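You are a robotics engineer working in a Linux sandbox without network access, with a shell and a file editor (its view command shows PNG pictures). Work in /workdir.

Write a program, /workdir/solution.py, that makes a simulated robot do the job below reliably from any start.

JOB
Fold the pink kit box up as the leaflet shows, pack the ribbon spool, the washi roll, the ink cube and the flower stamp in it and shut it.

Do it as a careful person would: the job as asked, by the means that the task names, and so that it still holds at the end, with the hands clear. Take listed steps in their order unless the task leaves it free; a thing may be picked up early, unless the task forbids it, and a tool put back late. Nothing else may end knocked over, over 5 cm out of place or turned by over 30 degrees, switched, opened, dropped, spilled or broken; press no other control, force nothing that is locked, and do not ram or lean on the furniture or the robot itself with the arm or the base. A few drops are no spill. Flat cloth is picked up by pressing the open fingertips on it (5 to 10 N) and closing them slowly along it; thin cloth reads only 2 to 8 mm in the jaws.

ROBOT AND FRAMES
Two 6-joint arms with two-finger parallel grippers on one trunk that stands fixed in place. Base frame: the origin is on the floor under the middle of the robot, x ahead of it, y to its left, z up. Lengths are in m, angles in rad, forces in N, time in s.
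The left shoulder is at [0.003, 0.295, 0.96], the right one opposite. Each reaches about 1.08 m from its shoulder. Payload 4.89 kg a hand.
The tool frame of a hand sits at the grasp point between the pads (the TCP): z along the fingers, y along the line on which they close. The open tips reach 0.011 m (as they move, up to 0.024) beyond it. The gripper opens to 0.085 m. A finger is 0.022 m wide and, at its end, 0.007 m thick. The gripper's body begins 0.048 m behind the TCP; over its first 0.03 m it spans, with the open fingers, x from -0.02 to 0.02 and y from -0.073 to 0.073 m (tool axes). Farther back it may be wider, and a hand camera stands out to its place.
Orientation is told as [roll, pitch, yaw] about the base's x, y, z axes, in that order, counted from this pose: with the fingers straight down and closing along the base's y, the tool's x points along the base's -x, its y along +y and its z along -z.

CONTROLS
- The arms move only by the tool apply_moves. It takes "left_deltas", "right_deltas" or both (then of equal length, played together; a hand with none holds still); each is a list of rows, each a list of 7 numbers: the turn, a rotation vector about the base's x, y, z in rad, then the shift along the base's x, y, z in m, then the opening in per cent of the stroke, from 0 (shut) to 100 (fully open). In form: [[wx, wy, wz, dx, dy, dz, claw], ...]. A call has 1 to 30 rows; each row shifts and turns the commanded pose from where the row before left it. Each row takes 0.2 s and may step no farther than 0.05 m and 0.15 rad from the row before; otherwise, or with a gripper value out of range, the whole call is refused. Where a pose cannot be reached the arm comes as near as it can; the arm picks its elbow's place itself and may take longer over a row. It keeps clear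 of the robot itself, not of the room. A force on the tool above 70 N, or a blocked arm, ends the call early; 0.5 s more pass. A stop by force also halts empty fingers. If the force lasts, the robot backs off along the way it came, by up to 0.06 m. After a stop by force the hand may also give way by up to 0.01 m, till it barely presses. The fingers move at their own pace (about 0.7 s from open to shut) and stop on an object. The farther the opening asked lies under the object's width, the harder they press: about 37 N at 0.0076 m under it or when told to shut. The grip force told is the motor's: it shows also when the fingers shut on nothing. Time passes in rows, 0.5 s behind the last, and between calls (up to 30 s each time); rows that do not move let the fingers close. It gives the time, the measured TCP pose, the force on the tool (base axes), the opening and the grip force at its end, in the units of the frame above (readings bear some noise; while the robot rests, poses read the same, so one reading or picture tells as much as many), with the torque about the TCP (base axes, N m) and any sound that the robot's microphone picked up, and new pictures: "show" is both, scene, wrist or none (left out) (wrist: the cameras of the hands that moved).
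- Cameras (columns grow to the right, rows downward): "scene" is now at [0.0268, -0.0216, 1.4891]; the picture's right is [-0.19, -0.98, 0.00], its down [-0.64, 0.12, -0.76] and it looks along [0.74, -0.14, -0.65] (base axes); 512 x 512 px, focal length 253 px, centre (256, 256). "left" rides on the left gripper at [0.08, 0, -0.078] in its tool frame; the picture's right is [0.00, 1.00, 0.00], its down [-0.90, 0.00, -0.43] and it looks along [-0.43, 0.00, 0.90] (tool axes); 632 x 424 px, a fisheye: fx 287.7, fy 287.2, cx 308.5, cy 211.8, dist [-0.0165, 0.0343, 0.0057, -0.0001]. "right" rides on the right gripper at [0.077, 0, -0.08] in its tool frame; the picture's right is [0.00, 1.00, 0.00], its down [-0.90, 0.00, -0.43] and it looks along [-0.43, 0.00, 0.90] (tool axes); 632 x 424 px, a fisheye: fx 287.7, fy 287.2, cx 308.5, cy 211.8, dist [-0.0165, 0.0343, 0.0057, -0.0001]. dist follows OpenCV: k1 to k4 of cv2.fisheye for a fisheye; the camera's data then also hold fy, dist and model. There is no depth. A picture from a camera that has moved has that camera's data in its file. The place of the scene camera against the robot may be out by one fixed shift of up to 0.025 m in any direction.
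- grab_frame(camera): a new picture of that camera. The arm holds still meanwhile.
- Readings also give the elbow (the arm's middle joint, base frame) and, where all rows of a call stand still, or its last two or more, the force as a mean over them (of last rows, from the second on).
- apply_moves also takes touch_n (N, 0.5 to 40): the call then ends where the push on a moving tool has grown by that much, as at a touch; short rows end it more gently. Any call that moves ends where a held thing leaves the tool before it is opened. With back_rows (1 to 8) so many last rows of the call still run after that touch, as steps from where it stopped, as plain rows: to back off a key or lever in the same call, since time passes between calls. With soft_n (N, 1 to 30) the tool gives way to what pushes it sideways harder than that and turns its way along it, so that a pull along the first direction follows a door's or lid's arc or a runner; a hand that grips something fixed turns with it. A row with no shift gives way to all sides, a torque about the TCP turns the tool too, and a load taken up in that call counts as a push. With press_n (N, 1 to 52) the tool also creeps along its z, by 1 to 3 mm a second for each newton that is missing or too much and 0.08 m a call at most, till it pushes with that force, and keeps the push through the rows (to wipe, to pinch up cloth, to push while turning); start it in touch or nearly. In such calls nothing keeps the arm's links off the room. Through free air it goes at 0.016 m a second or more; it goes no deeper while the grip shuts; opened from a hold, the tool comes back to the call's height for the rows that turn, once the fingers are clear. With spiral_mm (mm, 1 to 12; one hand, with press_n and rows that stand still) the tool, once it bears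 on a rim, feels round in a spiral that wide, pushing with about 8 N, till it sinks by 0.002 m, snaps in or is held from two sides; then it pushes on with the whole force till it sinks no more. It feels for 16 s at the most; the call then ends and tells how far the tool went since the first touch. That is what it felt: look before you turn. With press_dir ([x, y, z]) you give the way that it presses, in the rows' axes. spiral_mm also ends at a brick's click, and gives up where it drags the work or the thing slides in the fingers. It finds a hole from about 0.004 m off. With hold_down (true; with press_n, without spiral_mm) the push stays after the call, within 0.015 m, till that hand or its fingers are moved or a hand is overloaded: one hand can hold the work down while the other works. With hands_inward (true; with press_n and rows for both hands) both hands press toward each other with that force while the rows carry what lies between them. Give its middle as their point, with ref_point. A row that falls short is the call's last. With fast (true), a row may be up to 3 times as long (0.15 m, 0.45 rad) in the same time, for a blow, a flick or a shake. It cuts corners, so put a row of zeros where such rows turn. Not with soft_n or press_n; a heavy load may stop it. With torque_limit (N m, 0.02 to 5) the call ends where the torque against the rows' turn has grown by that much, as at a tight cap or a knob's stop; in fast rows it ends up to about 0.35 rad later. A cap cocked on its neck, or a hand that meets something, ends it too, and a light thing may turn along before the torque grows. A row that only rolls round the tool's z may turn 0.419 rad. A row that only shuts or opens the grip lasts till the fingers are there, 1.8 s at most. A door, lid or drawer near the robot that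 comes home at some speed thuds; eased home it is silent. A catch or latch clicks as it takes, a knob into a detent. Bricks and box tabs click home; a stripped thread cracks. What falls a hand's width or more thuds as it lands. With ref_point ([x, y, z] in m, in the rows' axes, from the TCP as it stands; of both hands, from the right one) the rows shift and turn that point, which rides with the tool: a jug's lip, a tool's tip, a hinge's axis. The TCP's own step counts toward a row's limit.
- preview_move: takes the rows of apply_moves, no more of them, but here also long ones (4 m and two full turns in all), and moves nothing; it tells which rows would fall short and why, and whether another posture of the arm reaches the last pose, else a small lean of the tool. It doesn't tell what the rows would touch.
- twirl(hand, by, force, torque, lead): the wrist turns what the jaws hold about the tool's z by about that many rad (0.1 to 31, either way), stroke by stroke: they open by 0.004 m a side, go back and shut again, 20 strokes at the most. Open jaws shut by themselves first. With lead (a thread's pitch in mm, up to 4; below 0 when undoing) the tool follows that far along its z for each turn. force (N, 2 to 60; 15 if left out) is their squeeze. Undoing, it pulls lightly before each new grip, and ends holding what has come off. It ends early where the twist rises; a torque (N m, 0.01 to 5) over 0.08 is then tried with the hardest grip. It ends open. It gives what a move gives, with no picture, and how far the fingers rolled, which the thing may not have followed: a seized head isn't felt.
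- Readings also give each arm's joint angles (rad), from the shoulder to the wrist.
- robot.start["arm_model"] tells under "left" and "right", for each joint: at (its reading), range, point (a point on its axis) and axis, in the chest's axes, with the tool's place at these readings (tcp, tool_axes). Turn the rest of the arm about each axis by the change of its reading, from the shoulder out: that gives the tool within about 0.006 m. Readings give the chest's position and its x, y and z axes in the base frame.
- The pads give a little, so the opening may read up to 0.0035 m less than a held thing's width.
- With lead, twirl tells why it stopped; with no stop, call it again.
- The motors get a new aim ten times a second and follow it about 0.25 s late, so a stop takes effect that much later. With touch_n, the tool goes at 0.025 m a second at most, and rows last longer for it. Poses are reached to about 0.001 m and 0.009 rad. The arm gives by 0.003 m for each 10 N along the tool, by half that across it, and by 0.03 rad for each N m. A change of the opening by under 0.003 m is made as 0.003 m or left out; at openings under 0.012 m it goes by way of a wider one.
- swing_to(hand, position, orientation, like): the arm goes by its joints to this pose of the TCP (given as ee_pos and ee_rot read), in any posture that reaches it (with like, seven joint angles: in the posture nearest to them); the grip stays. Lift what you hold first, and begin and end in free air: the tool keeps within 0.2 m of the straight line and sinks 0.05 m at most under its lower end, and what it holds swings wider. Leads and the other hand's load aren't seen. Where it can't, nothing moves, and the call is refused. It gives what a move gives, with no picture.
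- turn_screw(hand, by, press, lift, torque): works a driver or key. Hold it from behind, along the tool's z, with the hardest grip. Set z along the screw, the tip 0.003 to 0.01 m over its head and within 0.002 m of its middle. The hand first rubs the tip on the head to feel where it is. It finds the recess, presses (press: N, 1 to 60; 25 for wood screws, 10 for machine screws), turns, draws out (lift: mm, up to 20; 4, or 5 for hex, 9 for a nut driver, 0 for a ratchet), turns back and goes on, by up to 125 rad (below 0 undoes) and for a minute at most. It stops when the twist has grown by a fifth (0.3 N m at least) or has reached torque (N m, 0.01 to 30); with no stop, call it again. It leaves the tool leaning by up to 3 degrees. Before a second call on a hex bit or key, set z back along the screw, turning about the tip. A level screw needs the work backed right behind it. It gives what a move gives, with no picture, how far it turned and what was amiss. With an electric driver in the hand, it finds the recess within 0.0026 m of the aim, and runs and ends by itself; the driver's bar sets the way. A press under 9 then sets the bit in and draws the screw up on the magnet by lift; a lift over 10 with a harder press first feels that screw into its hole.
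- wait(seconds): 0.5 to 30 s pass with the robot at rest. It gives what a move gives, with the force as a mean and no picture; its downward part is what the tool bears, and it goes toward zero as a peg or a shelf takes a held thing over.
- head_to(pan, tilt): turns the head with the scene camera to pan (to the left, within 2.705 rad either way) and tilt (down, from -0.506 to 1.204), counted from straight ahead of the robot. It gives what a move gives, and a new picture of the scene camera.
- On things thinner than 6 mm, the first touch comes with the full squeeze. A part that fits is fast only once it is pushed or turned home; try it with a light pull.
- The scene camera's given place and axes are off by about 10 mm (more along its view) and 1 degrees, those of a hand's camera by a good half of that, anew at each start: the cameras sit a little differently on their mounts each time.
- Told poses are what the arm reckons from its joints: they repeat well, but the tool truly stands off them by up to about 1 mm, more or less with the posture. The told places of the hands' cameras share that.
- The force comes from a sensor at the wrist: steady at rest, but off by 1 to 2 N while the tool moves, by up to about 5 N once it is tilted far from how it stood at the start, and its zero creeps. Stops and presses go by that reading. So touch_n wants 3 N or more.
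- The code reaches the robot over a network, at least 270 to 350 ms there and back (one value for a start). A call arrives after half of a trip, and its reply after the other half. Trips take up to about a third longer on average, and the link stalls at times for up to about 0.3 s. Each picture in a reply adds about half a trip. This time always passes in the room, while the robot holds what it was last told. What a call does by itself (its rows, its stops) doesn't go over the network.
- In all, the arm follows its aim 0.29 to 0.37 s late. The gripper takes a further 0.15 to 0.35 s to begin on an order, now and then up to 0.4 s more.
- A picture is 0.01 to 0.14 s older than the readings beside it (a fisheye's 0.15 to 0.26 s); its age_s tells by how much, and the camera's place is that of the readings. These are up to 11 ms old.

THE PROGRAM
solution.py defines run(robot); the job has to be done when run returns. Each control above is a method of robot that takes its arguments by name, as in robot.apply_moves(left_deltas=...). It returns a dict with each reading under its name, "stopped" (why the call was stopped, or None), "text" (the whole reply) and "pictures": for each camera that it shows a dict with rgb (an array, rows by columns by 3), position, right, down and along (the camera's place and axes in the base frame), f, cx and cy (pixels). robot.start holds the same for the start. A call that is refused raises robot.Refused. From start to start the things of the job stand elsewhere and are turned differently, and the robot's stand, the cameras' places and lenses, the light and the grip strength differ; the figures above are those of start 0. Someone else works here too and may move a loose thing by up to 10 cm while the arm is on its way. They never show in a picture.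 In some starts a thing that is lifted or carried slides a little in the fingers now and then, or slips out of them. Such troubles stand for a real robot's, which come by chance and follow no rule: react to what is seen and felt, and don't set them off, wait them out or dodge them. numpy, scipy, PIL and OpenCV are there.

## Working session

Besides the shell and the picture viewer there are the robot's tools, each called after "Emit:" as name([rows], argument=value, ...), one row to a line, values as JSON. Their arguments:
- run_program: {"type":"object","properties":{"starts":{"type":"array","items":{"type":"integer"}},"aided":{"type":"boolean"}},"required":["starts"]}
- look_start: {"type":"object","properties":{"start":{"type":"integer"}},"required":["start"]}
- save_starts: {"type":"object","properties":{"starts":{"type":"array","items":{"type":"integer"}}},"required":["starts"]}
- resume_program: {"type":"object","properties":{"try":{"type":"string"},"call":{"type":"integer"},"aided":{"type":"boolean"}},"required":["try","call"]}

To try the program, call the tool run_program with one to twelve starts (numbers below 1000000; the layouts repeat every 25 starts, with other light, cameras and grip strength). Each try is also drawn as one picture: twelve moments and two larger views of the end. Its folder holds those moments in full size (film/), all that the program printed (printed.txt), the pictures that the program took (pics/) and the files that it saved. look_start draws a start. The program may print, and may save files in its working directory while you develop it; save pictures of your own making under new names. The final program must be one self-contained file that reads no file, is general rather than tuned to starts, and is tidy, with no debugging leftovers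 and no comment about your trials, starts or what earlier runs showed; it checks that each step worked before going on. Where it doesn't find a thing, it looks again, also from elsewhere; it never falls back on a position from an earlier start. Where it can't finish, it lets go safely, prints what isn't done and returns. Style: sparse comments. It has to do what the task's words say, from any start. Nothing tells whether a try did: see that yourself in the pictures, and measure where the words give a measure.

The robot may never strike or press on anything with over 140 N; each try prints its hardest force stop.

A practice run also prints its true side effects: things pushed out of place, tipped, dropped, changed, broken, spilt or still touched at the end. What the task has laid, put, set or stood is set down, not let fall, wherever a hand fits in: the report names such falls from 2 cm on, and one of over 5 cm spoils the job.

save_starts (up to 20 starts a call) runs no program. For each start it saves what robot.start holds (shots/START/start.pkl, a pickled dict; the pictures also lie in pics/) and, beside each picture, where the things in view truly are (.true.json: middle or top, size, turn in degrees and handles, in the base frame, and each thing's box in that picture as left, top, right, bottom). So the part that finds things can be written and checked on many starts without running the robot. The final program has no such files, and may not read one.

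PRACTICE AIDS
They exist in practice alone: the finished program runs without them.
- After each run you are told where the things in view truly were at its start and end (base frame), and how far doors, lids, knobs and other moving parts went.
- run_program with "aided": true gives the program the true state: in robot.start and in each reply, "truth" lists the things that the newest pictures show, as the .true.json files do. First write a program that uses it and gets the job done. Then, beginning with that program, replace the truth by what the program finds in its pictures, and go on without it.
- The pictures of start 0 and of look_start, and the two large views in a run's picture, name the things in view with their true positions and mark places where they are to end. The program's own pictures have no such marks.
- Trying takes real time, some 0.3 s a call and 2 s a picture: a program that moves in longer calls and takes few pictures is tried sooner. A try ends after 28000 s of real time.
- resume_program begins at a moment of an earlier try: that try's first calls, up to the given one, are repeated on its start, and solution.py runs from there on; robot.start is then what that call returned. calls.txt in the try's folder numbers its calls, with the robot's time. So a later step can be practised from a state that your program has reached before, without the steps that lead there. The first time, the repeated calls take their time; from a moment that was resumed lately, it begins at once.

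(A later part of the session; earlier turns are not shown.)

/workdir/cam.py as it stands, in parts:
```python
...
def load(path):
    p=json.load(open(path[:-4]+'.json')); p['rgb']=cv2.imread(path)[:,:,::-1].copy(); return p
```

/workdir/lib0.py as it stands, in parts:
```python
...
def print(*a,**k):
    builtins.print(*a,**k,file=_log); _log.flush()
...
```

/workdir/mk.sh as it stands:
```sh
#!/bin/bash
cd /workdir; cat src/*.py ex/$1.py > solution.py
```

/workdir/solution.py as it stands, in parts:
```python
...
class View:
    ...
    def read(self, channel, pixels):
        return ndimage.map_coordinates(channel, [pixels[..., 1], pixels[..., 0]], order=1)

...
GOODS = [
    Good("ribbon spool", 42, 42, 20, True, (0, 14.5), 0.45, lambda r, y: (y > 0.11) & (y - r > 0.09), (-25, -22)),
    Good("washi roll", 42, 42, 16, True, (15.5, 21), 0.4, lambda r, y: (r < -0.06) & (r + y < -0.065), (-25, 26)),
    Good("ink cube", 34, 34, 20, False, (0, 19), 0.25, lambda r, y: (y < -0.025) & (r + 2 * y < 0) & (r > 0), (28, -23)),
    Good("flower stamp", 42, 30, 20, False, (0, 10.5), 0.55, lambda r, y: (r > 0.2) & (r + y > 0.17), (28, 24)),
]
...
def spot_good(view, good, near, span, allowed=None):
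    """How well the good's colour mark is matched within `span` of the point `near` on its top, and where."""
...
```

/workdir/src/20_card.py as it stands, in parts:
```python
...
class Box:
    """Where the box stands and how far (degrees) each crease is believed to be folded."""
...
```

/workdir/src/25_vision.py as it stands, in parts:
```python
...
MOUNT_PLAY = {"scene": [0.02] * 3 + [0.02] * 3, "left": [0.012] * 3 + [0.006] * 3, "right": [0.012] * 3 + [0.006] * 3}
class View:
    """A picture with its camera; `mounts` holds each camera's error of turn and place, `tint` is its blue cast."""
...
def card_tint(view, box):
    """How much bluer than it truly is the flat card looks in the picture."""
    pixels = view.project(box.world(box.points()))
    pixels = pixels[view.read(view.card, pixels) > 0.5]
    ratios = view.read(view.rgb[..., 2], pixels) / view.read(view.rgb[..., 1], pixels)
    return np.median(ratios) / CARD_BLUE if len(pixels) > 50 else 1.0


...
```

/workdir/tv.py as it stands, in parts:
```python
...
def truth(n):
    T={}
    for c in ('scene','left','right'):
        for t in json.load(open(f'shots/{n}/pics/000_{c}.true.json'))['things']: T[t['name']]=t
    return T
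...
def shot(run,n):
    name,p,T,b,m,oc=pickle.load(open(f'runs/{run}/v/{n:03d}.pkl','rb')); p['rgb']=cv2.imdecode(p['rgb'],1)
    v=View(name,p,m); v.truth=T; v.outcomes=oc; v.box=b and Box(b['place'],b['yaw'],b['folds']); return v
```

```bash
cd /workdir && cat src/90_dev.py; cat sh.sh lg.sh shots.py fakeall.sh; ls ex
```

```text
import os, re, builtins, traceback, pickle, time as _time
np.set_printoptions(suppress=True, linewidth=200)
_m = re.search(r'start(\d+)', os.getcwd()); START = int(_m.group(1)) if _m else -1
_log = open('log.txt', 'w')
def LOG(*a):
    builtins.print(*a, file=_log); _log.flush()
TRUTH = {}; NCALL = [0]; FIT = {}; NPIC = [0]
_SHORT = {'left side': 'Ls', 'right side': 'Rs', 'left front ear': 'Lfe', 'right front ear': 'Rfe', 'left back ear': 'Lbe', 'right back ear': 'Rbe', 'front wall': 'fr', 'wall top': 'top', 'inner wall': 'in', 'back wall': 'bk', 'lid': 'lid', 'lid flap': 'flap', 'left lid wing': 'Lw', 'right lid wing': 'Rw'}
def _truth(r):
    t = r.get('truth') or []
    t = t['things'] if isinstance(t, dict) else t
    return {x['name']: x for x in t}
_call = Arms.call
def _logged(self, name, **k):
    r = _call(self, name, **k); NCALL[0] += 1
    self.fresh = _truth(r) if r.get('pictures') else {}
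    TRUTH.update(self.fresh)
    if name == 'grab_frame':
        os.makedirs('v', exist_ok=True); p = dict(r['pictures'][k['camera']]); p['rgb'] = cv2.imencode('.png', np.asarray(p['rgb']))[1]
        pickle.dump((k['camera'], p, self.fresh, JOB[0].box and JOB[0].box.__dict__, JOB[0].mounts, JOB[0].outcomes), open('v/%03d.pkl' % NCALL[0], 'wb'))
    if r.get('stopped') and 'as much as was asked' not in r['stopped']: LOG('   #%d STOP' % NCALL[0], r['stopped'][:120])
    for l in r.get('text', '').split('\n'):
        if re.search('sound|heard|click|thud|short|clear of', l): LOG('   #%d TXT' % NCALL[0], l[:150])
    return r
Arms.call = _logged
AIDED = [False]; PICS = True
def _angles(fr): return ' '.join('%s=%.0f' % (_SHORT.get(k[13:], k[13:]), v['now']) for k, v in sorted(fr.items()) if k.startswith('pink kit') and abs(v.get('now', 0)) > 0.5)
def REP(job, hand, tag, pic=False):
    a = job.arms; b = job.box; m = a.measured(hand); d = ''
    if pic and PICS and AIDED[0]:
        a.call('grab_frame', camera=hand); fr = a.fresh; B = fr.get('pink kit box'); d = _angles(fr)
        if B: d += ' box %s %.0f t%s' % (b.local(B['centre']).round(0), np.degrees(wrap(rad(B['yaw']) - b.yaw)), B.get('tilt'))
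    LOG('  #%d t%.0f %s %s tcp%s e%s F%s w%.1f/%.0f |' % (NCALL[0], a.state['time'], hand[0], tag, b.local(m[0]).round(), ((m[0] - a.aim[hand][0]) @ b.axes / MM).round(1), (a.force(hand) @ b.axes).round(1), a.opening(hand), a.state[hand + '_finger_force']), d)
def _name(k): return k if isinstance(k, str) else 'LR'[k[1] > 0] + ''.join(w[0] for w in k[0].split())
def SEEN(job, tag, box, *more):
    fr = getattr(job.arms, 'fresh', {}); B = fr.get('pink kit box') or (TRUTH.get('pink kit box') if 'survey' in tag else None); d = ''
    if B: d = 'err%s %.1f z%.1f' % (-box.local(B['centre'])[:2].round(1), np.degrees(wrap(box.yaw - rad(B['yaw']))), (box.place[2] - 0.74) / MM)
    LOG('  #%d %s' % (NCALL[0], tag), box.place[:2].round(3), round(np.degrees(wrap(box.yaw)), 1), d, *more, 'n%d' % FIT.get('n', 0),
        *([] if 'confirm' in tag else ['fit', ' '.join('%s=%.0f' % (_name(k), v) for k, v in box.folds.items() if v), '| true', _angles(fr)]))
def ITEM(job, item, score):
    t = getattr(job.arms, 'fresh', {}).get(item.good.name); d = ''
    if t: d = 'err%s %.0f tilt%s' % (((item.top - t['centre'])[:2] / MM).round(1), (np.degrees(item.yaw) - t['yaw'] + 45) % 90 - 45, t.get('tilt'))
    LOG('   #%d item' % NCALL[0], item.good.name[:5], round(float(score), 2), job.box.local(item.top).round(), d)
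def CHECKPOINT(job):
    st = dict(box=job.box.__dict__, mounts=job.mounts, tints=job.tints, table=job.table.__dict__, holder=job.holder, hold=job.hold and tuple(job.hold), aim=job.arms.aim, wary=job.wary,
              items=[(i.top, i.yaw) for i in job.items], seen=[i.seen for i in job.items], left=[[(s.label, list(s.result)) for s in g] for g in job.stages], truth=TRUTH)
    pickle.dump(st, open('ck_%03d.pkl' % NCALL[0], 'wb')); LOG('CK', NCALL[0])
def RESTORE(job, path):
    st = pickle.load(open(path, 'rb')); NCALL[0] = int(path[-7:-4]); TRUTH.update(st['truth'])
    job.box = Box([0, 0, 0], 0); job.box.__dict__.update(st['box']); job.mounts.update(st['mounts']); job.tints.update(st.get('tints', {}))
    job.table = Table.__new__(Table); job.table.__dict__.update(st['table'])
    job.holder, job.hold, job.wary = st['holder'], st['hold'] and Hold(*st['hold']), st['wary']; job.arms.aim = st['aim']
    job.items = [Item(g, *i) for g, i in zip(GOODS, st['items'])]
    left = [x for g in st['left'] for x in g]
    if '/026_' in path and any('roll the' in x[0] for x in left): left.append((LiftFront.label, list(LiftFront.result)))
    job.stages = [g for g in ([s for s in g if (s.label, list(s.result)) in left] for g in job.stages) if g]
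    for i, s in zip(job.items, st.get('seen', [])): i.seen = s
def END(job):
    job.arms.call('grab_frame', camera='scene')
    LOG('END t%.0f calls %d cpu %.0f left %d |' % (job.arms.state['time'], NCALL[0], _time.process_time(), sum(map(len, job.stages))), _angles(TRUTH))
JOB = [None]; _init = Job.__init__
def _init2(job, robot): JOB[0] = job; _init(job, robot)
Job.__init__ = _init2
_run = run; RESUME = {}
def run(robot):
    TRUTH.update(_truth(robot.start)); AIDED[0] = bool(TRUTH)
    if START in RESUME: Job.survey = lambda job: RESTORE(job, '/workdir/runs/%s_start%d/ck_%03d.pkl' % (RESUME[START][0], START, RESUME[START][1]))
    try: _run(robot)
    except Exception: LOG(traceback.format_exc())
#!/bin/bash
# short log: steps, setbacks, locate lines
grep -vE ' (in|arc|over|peak|hold|down|pressed|touch.*|shutting) tcp|^CK|as much as|TXT' /workdir/runs/$1/log.txt | sed -E 's/ +/ /g; s/\[ /[/g; s/\. / /g; s/\.\]/]/g; s/np.float64//g; s/array//g; s/ fit .*//' | cut -c1-${2:-130}
#!/bin/bash
# lg.sh run from-pattern [to-pattern] [sed-expr]
awk "/$2/{f=1} f; f&&/${3:-@@@}/{exit}" /workdir/runs/$1/log.txt | grep -v 'STOP stopped in row.*as much' | sed -E "${4:-s/@@@//}; s/ +/ /g; s/\[ /[/g; s/\. / /g; s/\.\]/]/g" | cut -c1-190
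import sys,pickle,cv2,numpy as np
cols,sc=int(sys.argv[1]),float(sys.argv[2]); ims=[]
for a in sys.argv[3:]:
    run,ns=a.split(':')
    for n in ns.split(','):
        name,p,*_=pickle.load(open(f'runs/{run}/v/{int(n):03d}.pkl','rb')); im=cv2.imdecode(p['rgb'],1)[:,:,::-1]
        im=cv2.resize(im,(int(632*sc),int(424*sc)),interpolation=cv2.INTER_AREA); cv2.putText(im,f'{run[-3:]} #{n} {name}',(4,14),0,.45,(0,255,255),1); ims.append(im)
while len(ims)%cols: ims.append(ims[0]*0)
cv2.imwrite('v.png',np.vstack([np.hstack(ims[i:i+cols]) for i in range(0,len(ims),cols)]))
#!/bin/bash
cd /workdir; export OMP_NUM_THREADS=1 OPENBLAS_NUM_THREADS=1
echo ${@:-100 101 104 107 108 109 113 114 115 119 121 123} | xargs -n1 -P2 python3 fake.py
for n in ${@:-100 101 104 107 108 109 113 114 115 119 121 123}; do echo "--- $n"; grep -E "haul|ROUTE_|FAKE|SETBACK|END|Error|Failed" /tmp/fake_start$n/log.txt | cut -c1-150 | awk '{k=$1 $2} k!=p||$1!="FAKE"{print} {p=k}' | head -14; done
dbg.py
e1.py
e2.py
e3.py
e4.py
e5.py
f1.py
f2.py
f3.py
f4.py
f5.py
f6.py
g1.py
g2.py
none.py
s1.py
```

```bash
cd /workdir && ./mk.sh none && python3 -c "import ast;ast.parse(open('solution.py').read())" && cat tv.py && cat fake.py | head -80 && ls runs/029_start232/v | head -50 | tr '\n' ' '
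```

```text
import numpy as np,pickle,json,time,sys,cam,glob
G={'FIT':{}}
for f in ('10_kin','20_card','25_vision','27_table','28_goods'): exec(compile(open(f'src/{f}.py').read(),f,'exec'),G)
globals().update(G)
def truth(n):
    T={}
    for c in ('scene','left','right'):
        for t in json.load(open(f'shots/{n}/pics/000_{c}.true.json'))['things']: T[t['name']]=t
    return T
def draw(view,box,reach=3):
    im=np.ascontiguousarray(view.picture['rgb'][:,:,::-1]); im=cv2.resize(im,None,fx=2,fy=2,interpolation=cv2.INTER_CUBIC)
    for p in outline(view,box)[2]: cv2.circle(im,tuple(np.round((p+.25)*2*8).astype(int)),8,(255,0,0),-1,shift=3)
    for p in edges(view,box,reach)[2]: cv2.circle(im,tuple(np.round((p+.25)*2*8).astype(int)),8,(0,255,0),-1,shift=3)
    return im
def run_views(run,mounts=None):
    m=mounts if mounts is not None else {k:np.zeros(6) for k in MOUNT_PLAY}
    out=[]
    for f in sorted(glob.glob(f'runs/{run}/pics/*.png')):
        b=f.split('/')[-1][:-4]
        if b.startswith('000'): continue
        p=cam.load(f); p['position']=np.array(p['position'])
        v=View(b[4:],p,m); v.tag=b; out.append(v)
    return out
def true_box(n):
    T=truth(n%25)['pink kit box']; return Box(T['centre'][:2]+[0.74],rad(T['yaw']))

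CEN={'left side':(-105.6,0),'right side':(105.6,0),'front wall':(0,-90.7),'wall top':(0,-118.2),'inner wall':(0,-145.5),'back wall':(0,90.7),'lid':(0,176.2),'lid flap':(0,257.5),
'left front ear':(-105.6,-92.5),'right front ear':(105.6,-92.5),'left back ear':(-105.6,89),'right back ear':(105.6,89),'left lid wing':(-95,178),'right lid wing':(95,178)}
def true_fine(n):
    T=truth(n%25); P=[(0,0)];Q=[T['pink kit box']['centre'][:2]]
    for k,t in T.items():
        if k[13:] in CEN and 'pivot' in t: P.append(CEN[k[13:]]); Q.append(t['centre'][:2])
    P=np.array(P)*MM;Q=np.array(Q); p=P-P.mean(0);q=Q-Q.mean(0)
    yaw=np.arctan2(np.sum(p[:,0]*q[:,1]-p[:,1]*q[:,0]),np.sum(p*q))
    return Box([*(Q.mean(0)-turn(Z,yaw)[:2,:2]@P.mean(0)),0.74],yaw)
def shot(run,n):
    name,p,T,b,m,oc=pickle.load(open(f'runs/{run}/v/{n:03d}.pkl','rb')); p['rgb']=cv2.imdecode(p['rgb'],1)
    v=View(name,p,m); v.truth=T; v.outcomes=oc; v.box=b and Box(b['place'],b['yaw'],b['folds']); return v
"""Kinematic stand-in for the robot: checks that a plan runs through."""
import sys,os,pickle,json,glob,types,numpy as np
sys.path.insert(0,'/workdir'); import cam
from scipy.spatial.transform import Rotation
def truth(n):
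    T={}
    for c in ('scene','left','right'):
        for t in json.load(open(f'/workdir/shots/{n%25}/pics/000_{c}.true.json'))['things']: T[t['name']]=t
    return T
def within(name):
    f=sys._getframe()
    while f:
        if f.f_code.co_qualname.startswith(name): return True
        f=f.f_back
    return False
class Fake:
    class Refused(Exception): pass
    def __init__(s,n,G):
        s.G=G; s.start=pickle.load(open(f'/workdir/shots/{n%25}/start.pkl','rb'))
        s.st=dict(s.start); s.st['pictures']={}; s.st['text']=''
    def apply_moves(s,left_deltas=None,right_deltas=None,show='none',**k):
        s.st['stopped']=None; G=s.G; job=s.job
        s.st['text']='heard: click'*(within('RollFront'))
        for h,rows in (('left',left_deltas),('right',right_deltas)):
            if not rows: continue
            p=np.array(s.st[h+'_ee_pos']); R=Rotation.from_euler('xyz',s.st[h+'_ee_rot'])
            assert len(rows)<=30
            for r in rows:
                assert np.linalg.norm(r[:3])<=.15 and np.linalg.norm(r[3:6])<=.05,r
                p=p+r[3:6]; R=Rotation.from_rotvec(r[:3])*R
                pose=(p,R.as_matrix()@G['DOWN'],r[6]*.85)
                if G['ease'](h,pose)<-0.0045: G['LOG']('   FAKE unreachable',h,p.round(3)); continue
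                o=G['OTHER'][h]; b=G['body_balls'](h,*pose,0.02)
                g=G['gap'](b,job.arms.balls(o))
                if g<-0.002: G['LOG']('   FAKE arms touch %.3f'%g,h,p.round(3))
                if job.table and job.table.room_to_walls(b)<-0.005: G['LOG']('   FAKE wall %.3f'%job.table.room_to_walls(b),h,p.round(3))
            if 'touch_n' in k and (k['touch_n']<5): p=p+[0,0,0.004]; s.st['stopped']='as much as was asked'
            if 'press_n' in k: p=p-[0,0,0.005]
            s.st[h+'_wrist_force']=[0,0,k.get('press_n',0)]
            w=rows[-1][6]*0.00085; grip=0.02<w<0.04 and within('Pack.pick') or len(job.arms.load[h])
            s.st[h+'_ee_pos']=list(p); s.st[h+'_ee_rot']=list(R.as_euler('xyz')); s.st[h+'_gripper_width']=w+0.004*bool(grip); s.st[h+'_finger_force']=30*bool(grip)
            n=len(rows)
        s.st['time']+=n*0.2+0.9
        return dict(s.st)
    def wait(s,seconds): s.st['time']+=seconds; return dict(s.st)
    def grab_frame(s,camera): s.st['time']+=0.6; return dict(s.st,pictures={})
def patch(G,robot,n):
    Job=G['Job']
    def survey(job):
        robot.job=job
        d,m=pickle.load(open(f'/tmp/cal{n}.pkl','rb')); job.box=G['Box'](d['place'][:2].tolist()+[0.74],d['yaw']); job.mounts.update(m)
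        views=[]
        for f in sorted(glob.glob(f'/workdir/runs/024_start{n}/pics/*.png')):
            b=f.split('/')[-1][:-4]
            if b[:3] in('000','001'): continue
            p=cam.load(f); p['position']=np.array(p['position']); views.append(G['View'](b[4:],p,job.mounts))
        job.table=G['Table'](views[:9],job.box); T=truth(n)
        job.items=[G['Item'](g,T[g.name]['centre'][:2]+[0.744+g.height/1000],np.radians(T[g.name]['yaw'])) for g in G['GOODS']]
        for h in G['HANDS']: job.park(h)
    def picture(job,c): job.arms.call('grab_frame',camera=c); return types.SimpleNamespace(name=c)
    def locate(job,view): job.box=job.box.folded(job.outcomes[0]); job.outcomes=[{}]; return job.box.folds
    def sight(job,view,item,span):
        real=next(i for i in job.items if i.good is item.good)
        if np.linalg.norm((real.top-item.top)[:2])>span: return False
        item.seen=True; return True
    Job.survey,Job.picture,Job.locate,Job.sight,Job.confirm=survey,picture,locate,sight,lambda job,*h:None
    G['Arms'].call=G['_call']
    G['REP']=lambda *a:None; G['CHECKPOINT']=lambda job:G['LOG']('   cpu %.1f'%G['_time'].process_time())
if __name__=='__main__':
    for n in map(int,sys.argv[1:]):
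        d=f'/tmp/fake_start{n}'; os.makedirs(d,exist_ok=True); os.chdir(d)
        G={}; exec(compile(open('/workdir/solution.py').read(),'solution.py','exec'),G)
        r=Fake(n,G); patch(G,r,n); G['run'](r)
001.pkl 004.pkl 006.pkl 008.pkl 010.pkl 014.pkl 016.pkl 018.pkl 020.pkl 026.pkl 028.pkl 031.pkl 042.pkl 046.pkl 049.pkl 060.pkl 063.pkl 066.pkl 073.pkl 080.pkl 083.pkl 086.pkl 093.pkl 100.pkl 104.pkl 106.pkl 109.pkl 112.pkl 115.pkl 118.pkl 122.pkl 136.pkl 147.pkl 160.pkl 165.pkl 168.pkl 171.pkl 182.pkl 193.pkl 197.pkl 199.pkl 203.pkl 206.pkl 209.pkl 212.pkl 222.pkl 227.pkl 230.pkl 237.pkl 241.pkl 
```

```bash
cd /workdir && python3 shots.py 3 0.7 030_start226:$(ls runs/030_start226/v | head -9 | sed 's/.pkl//' | tr '\n' ',' | sed 's/,$//'); ls runs/030_start226/v
```

```text
114.pkl
116.pkl
119.pkl
122.pkl
125.pkl
128.pkl
138.pkl
146.pkl
148.pkl
156.pkl
161.pkl
165.pkl
```

View /workdir/v.png

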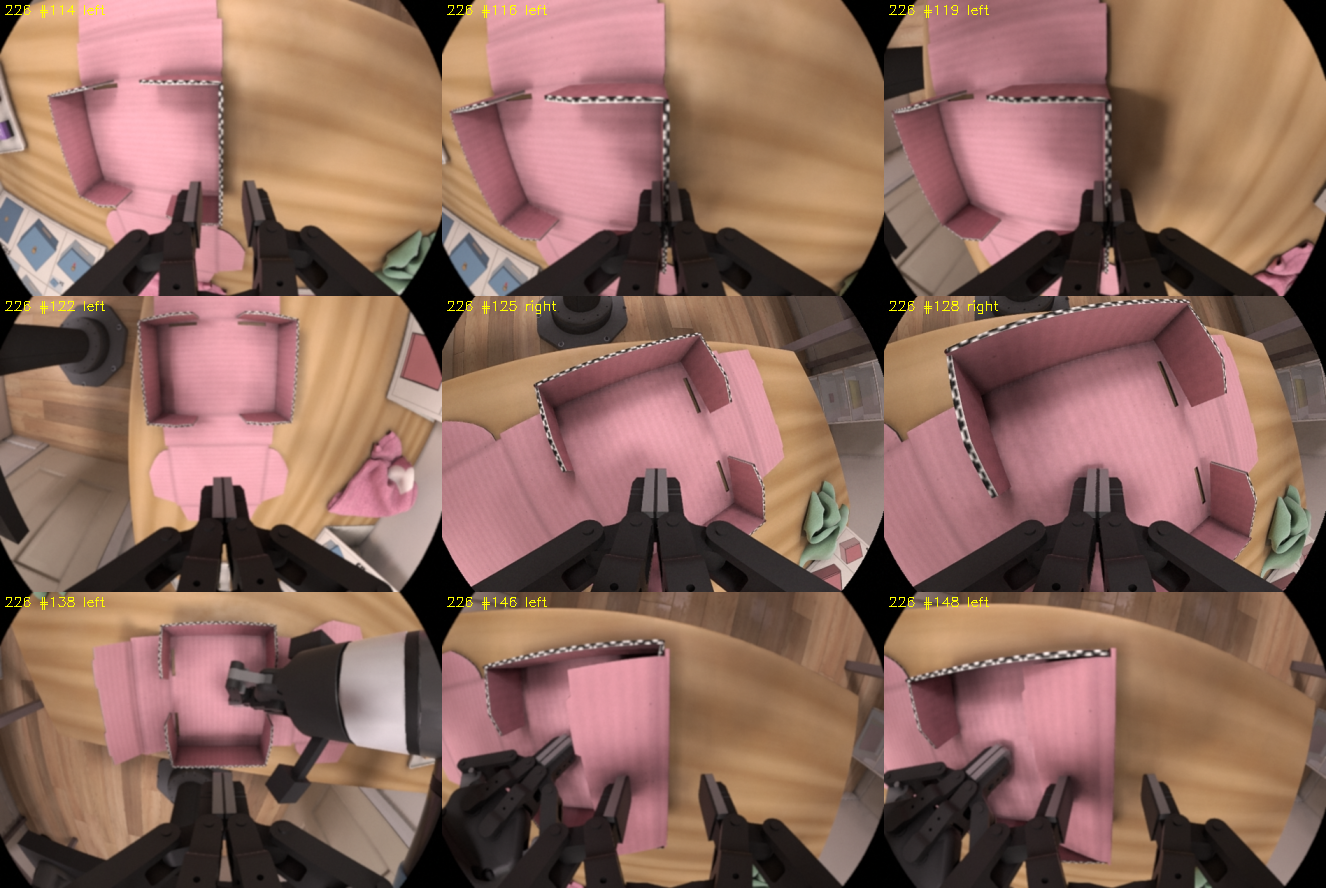

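```bash
cd /workdir && cat > /tmp/tt.py <<'E'
exec(open('tv.py').read())
import os
for run in ('029_start232','029_start222','029_start216'):
    ns=sorted(int(f[:3]) for f in os.listdir(f'runs/{run}/v'))
    ck=pickle.load(open(sorted(glob.glob(f'runs/{run}/ck_*'))[0],'rb'))
    box=Box(ck['box']['place'],ck['box']['yaw'])
    k=int(sorted(glob.glob(f'runs/{run}/ck_*'))[0][-7:-4])
    vs=[shot(run,n) for n in ns if 1<n<=k]
    T={}
    for name in MOUNT_PLAY:
        ts=[]
        for v in vs:
            if v.name==name:
                v.mounts=ck['mounts']; ts.append(card_tint(v,box))
        T[name]=np.median(ts); print(run,name,np.round(ts,3))
    for n in ns:
        v=shot(run,n)
        if v.name=='scene' or n<250: continue
        w=View(v.name,v.picture,v.mounts,T[v.name]); out=[]
        for g in GOODS:
            t=v.truth.get(g.name)
            if t:
                top=np.array(t['centre'])+[0,0,g.height/2000]
                out.append('%s %.2f>%.2f'%(g.name[:3],spot_good(v,g,top,0.02)[0],spot_good(w,g,top,0.02)[0]))
        if out: print('  ',n,v.name,*out)
E
python3 /tmp/tt.py
```

```text
029_start232 scene [1.094]
029_start232 left [1.097 1.096 1.1   1.097]
029_start232 right [1.071 1.072 1.07  1.07 ]
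   251 left rib 0.00>0.00 was 0.00>0.00 ink 0.00>0.00 flo 0.00>0.00
   255 left rib 0.83>0.88 was 0.80>0.71 ink 0.50>0.62 flo 0.10>0.74
   257 left rib 0.95>0.97 was 0.98>0.94 ink 0.80>0.89 flo 0.18>0.80
   259 left rib 0.98>0.98 was 0.90>0.87 ink 0.67>0.68 flo 0.09>0.67
   269 left rib 0.93>0.95 was 0.00>0.00 ink 0.62>0.63 flo 0.00>0.00
   271 left rib 0.64>0.66 was 0.99>0.93 ink 0.65>0.82 flo 0.36>0.78
   273 left rib 0.00>0.00 was 0.95>0.93 ink 0.86>0.86 flo 0.18>0.83
   283 left rib 0.93>0.95 was 0.96>0.90 ink 0.56>0.65 flo 0.08>0.74
   285 left rib 0.88>0.90 was 0.00>0.00 ink 0.85>0.89 flo 0.21>0.79
   287 left rib 0.00>0.00 was 0.00>0.00 ink 0.68>0.77 flo 0.13>0.84
   297 left rib 0.92>0.95 was 0.97>0.91 ink 0.42>0.17 flo 0.00>0.00
   299 left rib 0.89>0.92 was 0.88>0.83 ink 0.66>0.87 flo 0.19>0.80
   301 left rib 0.93>0.96 was 0.39>0.38 ink 0.51>0.87 flo 0.05>0.79
   303 left rib 0.89>0.91 was 0.92>0.87 ink 0.50>0.89 flo 0.00>0.00
   305 left rib 0.92>0.95 was 0.87>0.84 ink 0.46>0.89 flo 0.12>0.79
   307 left rib 0.00>0.00 was 0.00>0.00 ink 0.13>0.00 flo 0.01>0.10
   309 left rib 0.00>0.00 was 0.00>0.00 ink 0.00>0.00 flo 0.00>0.00
   311 left rib 0.00>0.00 was 0.00>0.00 ink 0.00>0.00 flo 0.00>0.00
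029_start222 scene [0.964]
029_start222 left [0.98  0.977 0.979 0.981]
029_start222 right [0.973 0.971 0.97  0.969]
   251 left rib 0.83>0.80 was 0.41>0.45 ink 0.67>0.67 flo 0.14>0.10
   253 right rib 0.97>0.95 was 0.90>0.93 ink 0.89>0.89 flo 0.76>0.75
   255 right rib 0.98>0.97 was 0.94>0.97 ink 0.90>0.90 flo 0.77>0.76
   267 left rib 0.96>0.96 was 0.43>0.49 ink 0.67>0.67 flo 0.24>0.12
   269 right rib 0.20>0.22 was 0.89>0.95 ink 0.88>0.88 flo 0.76>0.74
   271 right rib 0.00>0.00 was 0.95>0.97 ink 0.80>0.78 flo 0.02>0.01
   283 left rib 0.96>0.96 was 0.88>0.90 ink 0.67>0.67 flo 0.21>0.16
   285 right rib 0.00>0.00 was 0.00>0.00 ink 0.90>0.89 flo 0.71>0.67
   287 right rib 0.00>0.00 was 0.00>0.00 ink 0.89>0.90 flo 0.78>0.74
   294 left rib 0.96>0.95 was 0.87>0.90 ink 0.69>0.68 flo 0.23>0.16
   296 right rib 0.31>0.31 was 0.65>0.78 ink 0.88>0.87 flo 0.76>0.73
   298 right rib 0.45>0.45 was 0.62>0.78 ink 0.89>0.89 flo 0.77>0.74
   300 right rib 0.00>0.00 was 0.00>0.00 ink 0.89>0.89 flo 0.79>0.77
   312 left rib 0.96>0.95 was 0.88>0.91 ink 0.86>0.86 flo 0.20>0.14
   314 right rib 0.00>0.00 was 0.00>0.00 ink 0.00>0.00 flo 0.74>0.72
   316 right rib 0.00>0.00 was 0.00>0.00 ink 0.00>0.00 flo 0.79>0.76
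   328 left rib 0.96>0.95 was 0.89>0.92 ink 0.83>0.87 flo 0.74>0.72
   330 right rib 0.00>0.00 was 0.00>0.00 ink 0.00>0.00 flo 0.00>0.00
   332 right rib 0.00>0.00 was 0.00>0.00 ink 0.00>0.00 flo 0.00>0.00
   335 left rib 0.00>0.00 was 0.00>0.00 ink 0.00>0.00 flo 0.00>0.00
   338 right rib 0.00>0.00 was 0.15>0.23 ink 0.00>0.05 flo 0.49>0.43
   346 left rib 0.00>0.00 was 0.00>0.00 ink 0.00>0.00 flo 0.00>0.00
   350 left rib 0.00>0.00 was 0.00>0.00 ink 0.00>0.00 flo 0.00>0.00
029_start216 scene [1.001]
029_start216 left [1.012 1.009 1.012 1.011]
029_start216 right [1.011 1.009 1.011 1.009]
   253 left rib 0.95>0.95 was 0.00>0.00 ink 0.65>0.65 flo 0.00>0.00
   255 right rib 0.00>0.00 was 0.89>0.87 ink 0.47>0.47 flo 0.75>0.77
   257 right rib 0.00>0.00 was 0.94>0.93 ink 0.81>0.83 flo 0.30>0.31
   269 left rib 0.95>0.95 was 0.92>0.91 ink 0.64>0.67 flo 0.00>0.00
   271 right rib 0.00>0.00 was 0.00>0.00 ink 0.89>0.89 flo 0.79>0.80
   273 right rib 0.00>0.00 was 0.00>0.00 ink 0.89>0.89 flo 0.80>0.81
   285 left rib 0.95>0.95 was 0.90>0.89 ink 0.89>0.88 flo 0.00>0.00
   287 right rib 0.00>0.00 was 0.00>0.00 ink 0.00>0.00 flo 0.78>0.80
   289 right rib 0.00>0.00 was 0.00>0.00 ink 0.00>0.00 flo 0.81>0.81
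   301 left rib 0.95>0.95 was 0.93>0.92 ink 0.89>0.89 flo 0.76>0.76
   303 right rib 0.00>0.00 was 0.10>0.08 ink 0.00>0.00 flo 0.27>0.31
   305 right rib 0.00>0.00 was 0.00>0.00 ink 0.00>0.00 flo 0.00>0.00
   308 left was 0.00>0.00 ink 0.00>0.00
   311 right rib 0.07>0.06 was 0.25>0.21 ink 0.21>0.19 flo 0.34>0.38
   319 left rib 0.00>0.00 was 0.00>0.00 ink 0.00>0.00 flo 0.00>0.00
   323 left rib 0.00>0.00 was 0.00>0.00 ink 0.00>0.00 flo 0.00>0.00
```

Emit:
run_program(starts=[251,254,257,264,265,261,262,268,269,274,250,259], aided=true)

```text
start 251: the program ran to its end; ended at 912 s after 333 calls; force stops 0; side effects: none; picture: runs/031_start251/film.png
truly, at the start (base frame, m): pink kit box middle [0.742, -0.148, 0.742], turned -82.0 degrees; ribbon spool middle [0.8, -0.561, 0.754], turned -162.0 degrees; pink kit box inside top [0.744, -0.148, 0.743], turned -82.0 degrees; washi roll middle [0.726, -0.581, 0.752], turned -162.0 degrees; ink cube middle [0.777, -0.478, 0.754], turned -167.0 degrees; flower stamp middle [0.706, -0.498, 0.754], turned -167.0 degrees; pink kit box left front ear middle [0.636, -0.056, 0.742], turned to -0.0 degrees (shut 90.0, open 0.0); pink kit box inner wall middle [0.598, -0.168, 0.742], turned to 0.0 degrees (shut 90.0, open 0.0); pink kit box wall top middle [0.625, -0.164, 0.742], turned to 0.0 degrees (shut 90.0, open 0.0); pink kit box front wall middle [0.652, -0.16, 0.742], turned to -0.0 degrees (shut 90.0, open 0.0); pink kit box left side middle [0.728, -0.043, 0.742], turned to 0.0 degrees (shut 90.0, open 0.0); pink kit box left back ear middle [0.817, -0.031, 0.741], turned to 0.0 degrees (shut 90.0, open 0.0); pink kit box right front ear middle [0.665, -0.265, 0.742], turned to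 -0.0 degrees (shut 90.0, open 0.0); pink kit box back wall middle [0.832, -0.136, 0.742], turned to 0.2 degrees (shut 90.0, open 0.0); pink kit box right side middle [0.756, -0.253, 0.742], turned to -0.0 degrees (shut 90.0, open 0.0); pink kit box left lid wing middle [0.907, -0.03, 0.742], turned to -0.0 degrees (shut 90.0, open 0.0)
truly, at the end (base frame, m): pink kit box middle [0.697, 0.003, 0.741], turned -168.0 degrees; washi roll middle [0.728, -0.02, 0.751], turned -152.0 degrees; flower stamp middle [0.674, -0.027, 0.753], turned -78.0 degrees; pink kit box right back ear middle [0.656, -0.071, 0.766], turned to 89.4 degrees (shut 90.0, open 0.0); pink kit box wall top middle [0.684, 0.065, 0.79], turned to 89.7 degrees (shut 90.0, open 0.0); pink kit box front wall middle [0.683, 0.068, 0.766], turned to 89.4 degrees (shut 90.0, open 0.0); pink kit box right lid wing middle [0.622, -0.017, 0.772], turned to 89.9 degrees (shut 90.0, open 0.0); pink kit box inner wall middle [0.685, 0.061, 0.766], turned to 89.5 degrees (shut 90.0, open 0.0); pink kit box lid flap middle [0.686, 0.057, 0.771], turned to 87.2 degrees (shut 90.0, open 0.0); pink kit box right side middle [0.617, -0.014, 0.766], turned to 89.5 degrees (shut 90.0, open 0.0); pink kit box back wall middle [0.71, -0.064, 0.766], turned to 87.3 degrees (shut 90.0, open 0.0); pink kit box lid middle [0.698, -0.004, 0.79], turned to 92.3 degrees (shut 90.0, open 0.0); pink kit box left back ear middle [0.763, -0.048, 0.766], turned to 89.4 degrees (shut 90.0, open 0.0); goods tray middle [0.751, -0.529, 0.746], turned -165.0 degrees; pink kit box left lid wing middle [0.773, 0.014, 0.772], turned to 89.7 degrees (shut 90.0, open 0.0); pink kit box left side middle [0.777, 0.019, 0.766], turned to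 89.5 degrees (shut 90.0, open 0.0)
truly, parts that move: pink kit box left front ear turns from 90 (shut) to 0 (open) degrees: -0 at the start, -7.5 to 148.2 on the way, 89.6 at the end; pink kit box inner wall turns from 90 (shut) to 0 (open) degrees: 0 at the start, 0 to 108.1 on the way, 89.5 at the end; pink kit box wall top turns from 90 (shut) to 0 (open) degrees: 0 at the start, -0.7 to 98.3 on the way, 89.7 at the end; pink kit box front wall turns from 90 (shut) to 0 (open) degrees: -0 at the start, -2.4 to 91.5 on the way, 89.4 at the end; pink kit box left side turns from 90 (shut) to 0 (open) degrees: 0 at the start, 0 to 138.1 on the way, 89.5 at the end; pink kit box left back ear turns from 90 (shut) to 0 (open) degrees: 0 at the start, -7.5 to 147.7 on the way, 89.4 at the end; pink kit box right front ear turns from 90 (shut) to 0 (open) degrees: -0 at the start, -10.4 to 147.1 on the way, 89.6 at the end; pink kit box back wall turns from 90 (shut) to 0 (open) degrees: 0.2 at the start, -0.4 to 90.5 on the way, 87.3 at the end

start 254: the program ran to its end; ended at 884 s after 322 calls; force stops 0; side effects: none; picture: runs/031_start254/film.png
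truly, at the start (base frame, m): pink kit box middle [0.754, 0.279, 0.742], turned -53.0 degrees; ribbon spool middle [0.984, 0.021, 0.754], turned -150.0 degrees; pink kit box inside top [0.756, 0.28, 0.743], turned -53.0 degrees; washi roll middle [0.916, -0.013, 0.752], turned -150.0 degrees; ink cube middle [0.945, 0.098, 0.754], turned -156.0 degrees; flower stamp middle [0.879, 0.064, 0.754], turned -156.0 degrees; pink kit box left side middle [0.69, 0.363, 0.742], turned to -0.0 degrees (shut 90.0, open 0.0); pink kit box left back ear middle [0.762, 0.417, 0.742], turned to 0.0 degrees (shut 90.0, open 0.0); pink kit box left front ear middle [0.617, 0.307, 0.742], turned to -0.0 degrees (shut 90.0, open 0.0); pink kit box left lid wing middle [0.839, 0.463, 0.742], turned to -0.0 degrees (shut 90.0, open 0.0); pink kit box back wall middle [0.826, 0.334, 0.742], turned to 0.1 degrees (shut 90.0, open 0.0); pink kit box front wall middle [0.682, 0.224, 0.742], turned to -0.0 degrees (shut 90.0, open 0.0); pink kit box wall top middle [0.66, 0.207, 0.742], turned to -0.0 degrees (shut 90.0, open 0.0); pink kit box inner wall middle [0.639, 0.191, 0.742], turned to 0.0 degrees (shut 90.0, open 0.0); pink kit box lid middle [0.894, 0.386, 0.742], turned to 0.3 degrees (shut 90.0, open 0.0); muslin middle [0.529, 0.743, 0.76], its own corners [[0.459, 0.688, 0.746], [0.498, 0.685, 0.741], [0.627, 0.756, 0.742], [0.483, 0.805, 0.741]], 25% lying open
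truly, at the end (base frame, m): pink kit box inside top [0.69, 0.249, 0.743], turned 19.0 degrees; pink kit box back wall middle [0.669, 0.312, 0.766], turned to 87.3 degrees (shut 90.0, open 0.0); muslin middle [0.529, 0.743, 0.76], its own corners [[0.459, 0.688, 0.746], [0.498, 0.685, 0.741], [0.627, 0.756, 0.742], [0.483, 0.805, 0.741]], 25% lying open; pink kit box lid middle [0.688, 0.254, 0.79], turned to 92.5 degrees (shut 90.0, open 0.0); pink kit box left lid wing middle [0.617, 0.226, 0.772], turned to 89.8 degrees (shut 90.0, open 0.0); pink kit box left side middle [0.614, 0.221, 0.766], turned to 89.5 degrees (shut 90.0, open 0.0); pink kit box right side middle [0.768, 0.274, 0.766], turned to 89.5 degrees (shut 90.0, open 0.0); leaflet middle [0.683, 0.849, 0.873], turned -45.0 degrees; pink kit box wall top middle [0.712, 0.188, 0.79], turned to 90.5 degrees (shut 90.0, open 0.0); pink kit box lid flap middle [0.709, 0.195, 0.77], turned to 87.1 degrees (shut 90.0, open 0.0); pink kit box inner wall middle [0.71, 0.191, 0.766], turned to 88.6 degrees (shut 90.0, open 0.0); pink kit box front wall middle [0.713, 0.184, 0.766], turned to 89.4 degrees (shut 90.0, open 0.0)
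truly, parts that move: pink kit box left side turns from 90 (shut) to 0 (open) degrees: -0 at the start, -0 to 139.2 on the way, 89.5 at the end; pink kit box left back ear turns from 90 (shut) to 0 (open) degrees: 0 at the start, -9.7 to 146.6 on the way, 89.4 at the end; pink kit box left front ear turns from 90 (shut) to 0 (open) degrees: -0 at the start, -9.7 to 148.7 on the way, 89.6 at the end; pink kit box left lid wing turns from 90 (shut) to 0 (open) degrees: -0 at the start, -0 to 152.9 on the way, 89.8 at the end; pink kit box back wall turns from 90 (shut) to 0 (open) degrees: 0.1 at the start, -0.3 to 90.5 on the way, 87.3 at the end; pink kit box front wall turns from 90 (shut) to 0 (open) degrees: -0 at the start, -0.2 to 91.5 on the way, 89.4 at the end; pink kit box wall top turns from 90 (shut) to 0 (open) degrees: -0 at the start, -0 to 97.3 on the way, 90.5 at the end; pink kit box inner wall turns from 90 (shut) to 0 (open) degrees: 0 at the start, 0 to 109.3 on the way, 88.6 at the end

start 257: the program ran to its end; ended at 650 s after 240 calls; force stops 0; side effects: none; picture: runs/031_start257/film.png
truly, at the start (base frame, m): pink kit box middle [0.639, 0.4, 0.741], turned 23.0 degrees; ribbon spool middle [0.925, 0.182, 0.754], turned -136.0 degrees; pink kit box inside top [0.638, 0.402, 0.743], turned 23.0 degrees; washi roll middle [0.868, 0.131, 0.752], turned -136.0 degrees; ink cube middle [0.867, 0.246, 0.754], turned -141.0 degrees; flower stamp middle [0.812, 0.197, 0.754], turned -141.0 degrees; pink kit box left back ear middle [0.507, 0.443, 0.741], turned to 0.0 degrees (shut 90.0, open 0.0); pink kit box left lid wing middle [0.483, 0.53, 0.741], turned to 0.0 degrees (shut 90.0, open 0.0); pink kit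 box left side middle [0.541, 0.36, 0.741], turned to -0.0 degrees (shut 90.0, open 0.0); pink kit box back wall middle [0.604, 0.484, 0.741], turned to -0.0 degrees (shut 90.0, open 0.0); pink kit box lid middle [0.571, 0.563, 0.741], turned to -0.0 degrees (shut 90.0, open 0.0); pink kit box left front ear middle [0.577, 0.275, 0.741], turned to -0.0 degrees (shut 90.0, open 0.0); pink kit box lid flap middle [0.54, 0.638, 0.741], turned to 0.0 degrees (shut 90.0, open 0.0); pink kit box front wall middle [0.674, 0.316, 0.741], turned to -0.0 degrees (shut 90.0, open 0.0); pink kit box right lid wing middle [0.658, 0.602, 0.741], turned to 0.0 degrees (shut 90.0, open 0.0); pink kit box right back ear middle [0.702, 0.524, 0.741], turned to 0.0 degrees (shut 90.0, open 0.0)
truly, at the end (base frame, m): pink kit box middle [0.532, 0.417, 0.741], turned -110.0 degrees; ribbon spool middle [0.925, 0.182, 0.754], turned -136.0 degrees; pink kit box inside top [0.534, 0.416, 0.743], turned -110.0 degrees; washi roll middle [0.868, 0.131, 0.752], turned -136.0 degrees; ink cube middle [0.867, 0.246, 0.754], turned -141.0 degrees; flower stamp middle [0.812, 0.197, 0.754], turned -141.0 degrees; muslin middle [0.458, 0.813, 0.76], its own corners [[0.389, 0.758, 0.746], [0.427, 0.756, 0.741], [0.556, 0.827, 0.742], [0.412, 0.876, 0.741]], 25% lying open; pink kit box left front ear middle [0.491, 0.493, 0.771], turned to 86.9 degrees (shut 90.0, open 0.0); leaflet middle [0.622, 0.932, 0.873], turned -45.0 degrees; pink kit box left side middle [0.561, 0.498, 0.765], turned to 79.1 degrees (shut 90.0, open 0.0); pink kit box inner wall middle [0.396, 0.466, 0.743], turned to -1.3 degrees (shut 90.0, open 0.0); pink kit box wall top middle [0.421, 0.457, 0.742], turned to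 3.1 degrees (shut 90.0, open 0.0); pink kit box front wall middle [0.447, 0.447, 0.742], turned to 0.2 degrees (shut 90.0, open 0.0); pink kit box left back ear middle [0.614, 0.451, 0.77], turned to 85.9 degrees (shut 90.0, open 0.0); pink kit box right front ear middle [0.452, 0.386, 0.769], turned to 86.4 degrees (shut 90.0, open 0.0); pink kit box right side middle [0.504, 0.337, 0.765], turned to 81.7 degrees (shut 90.0, open 0.0)
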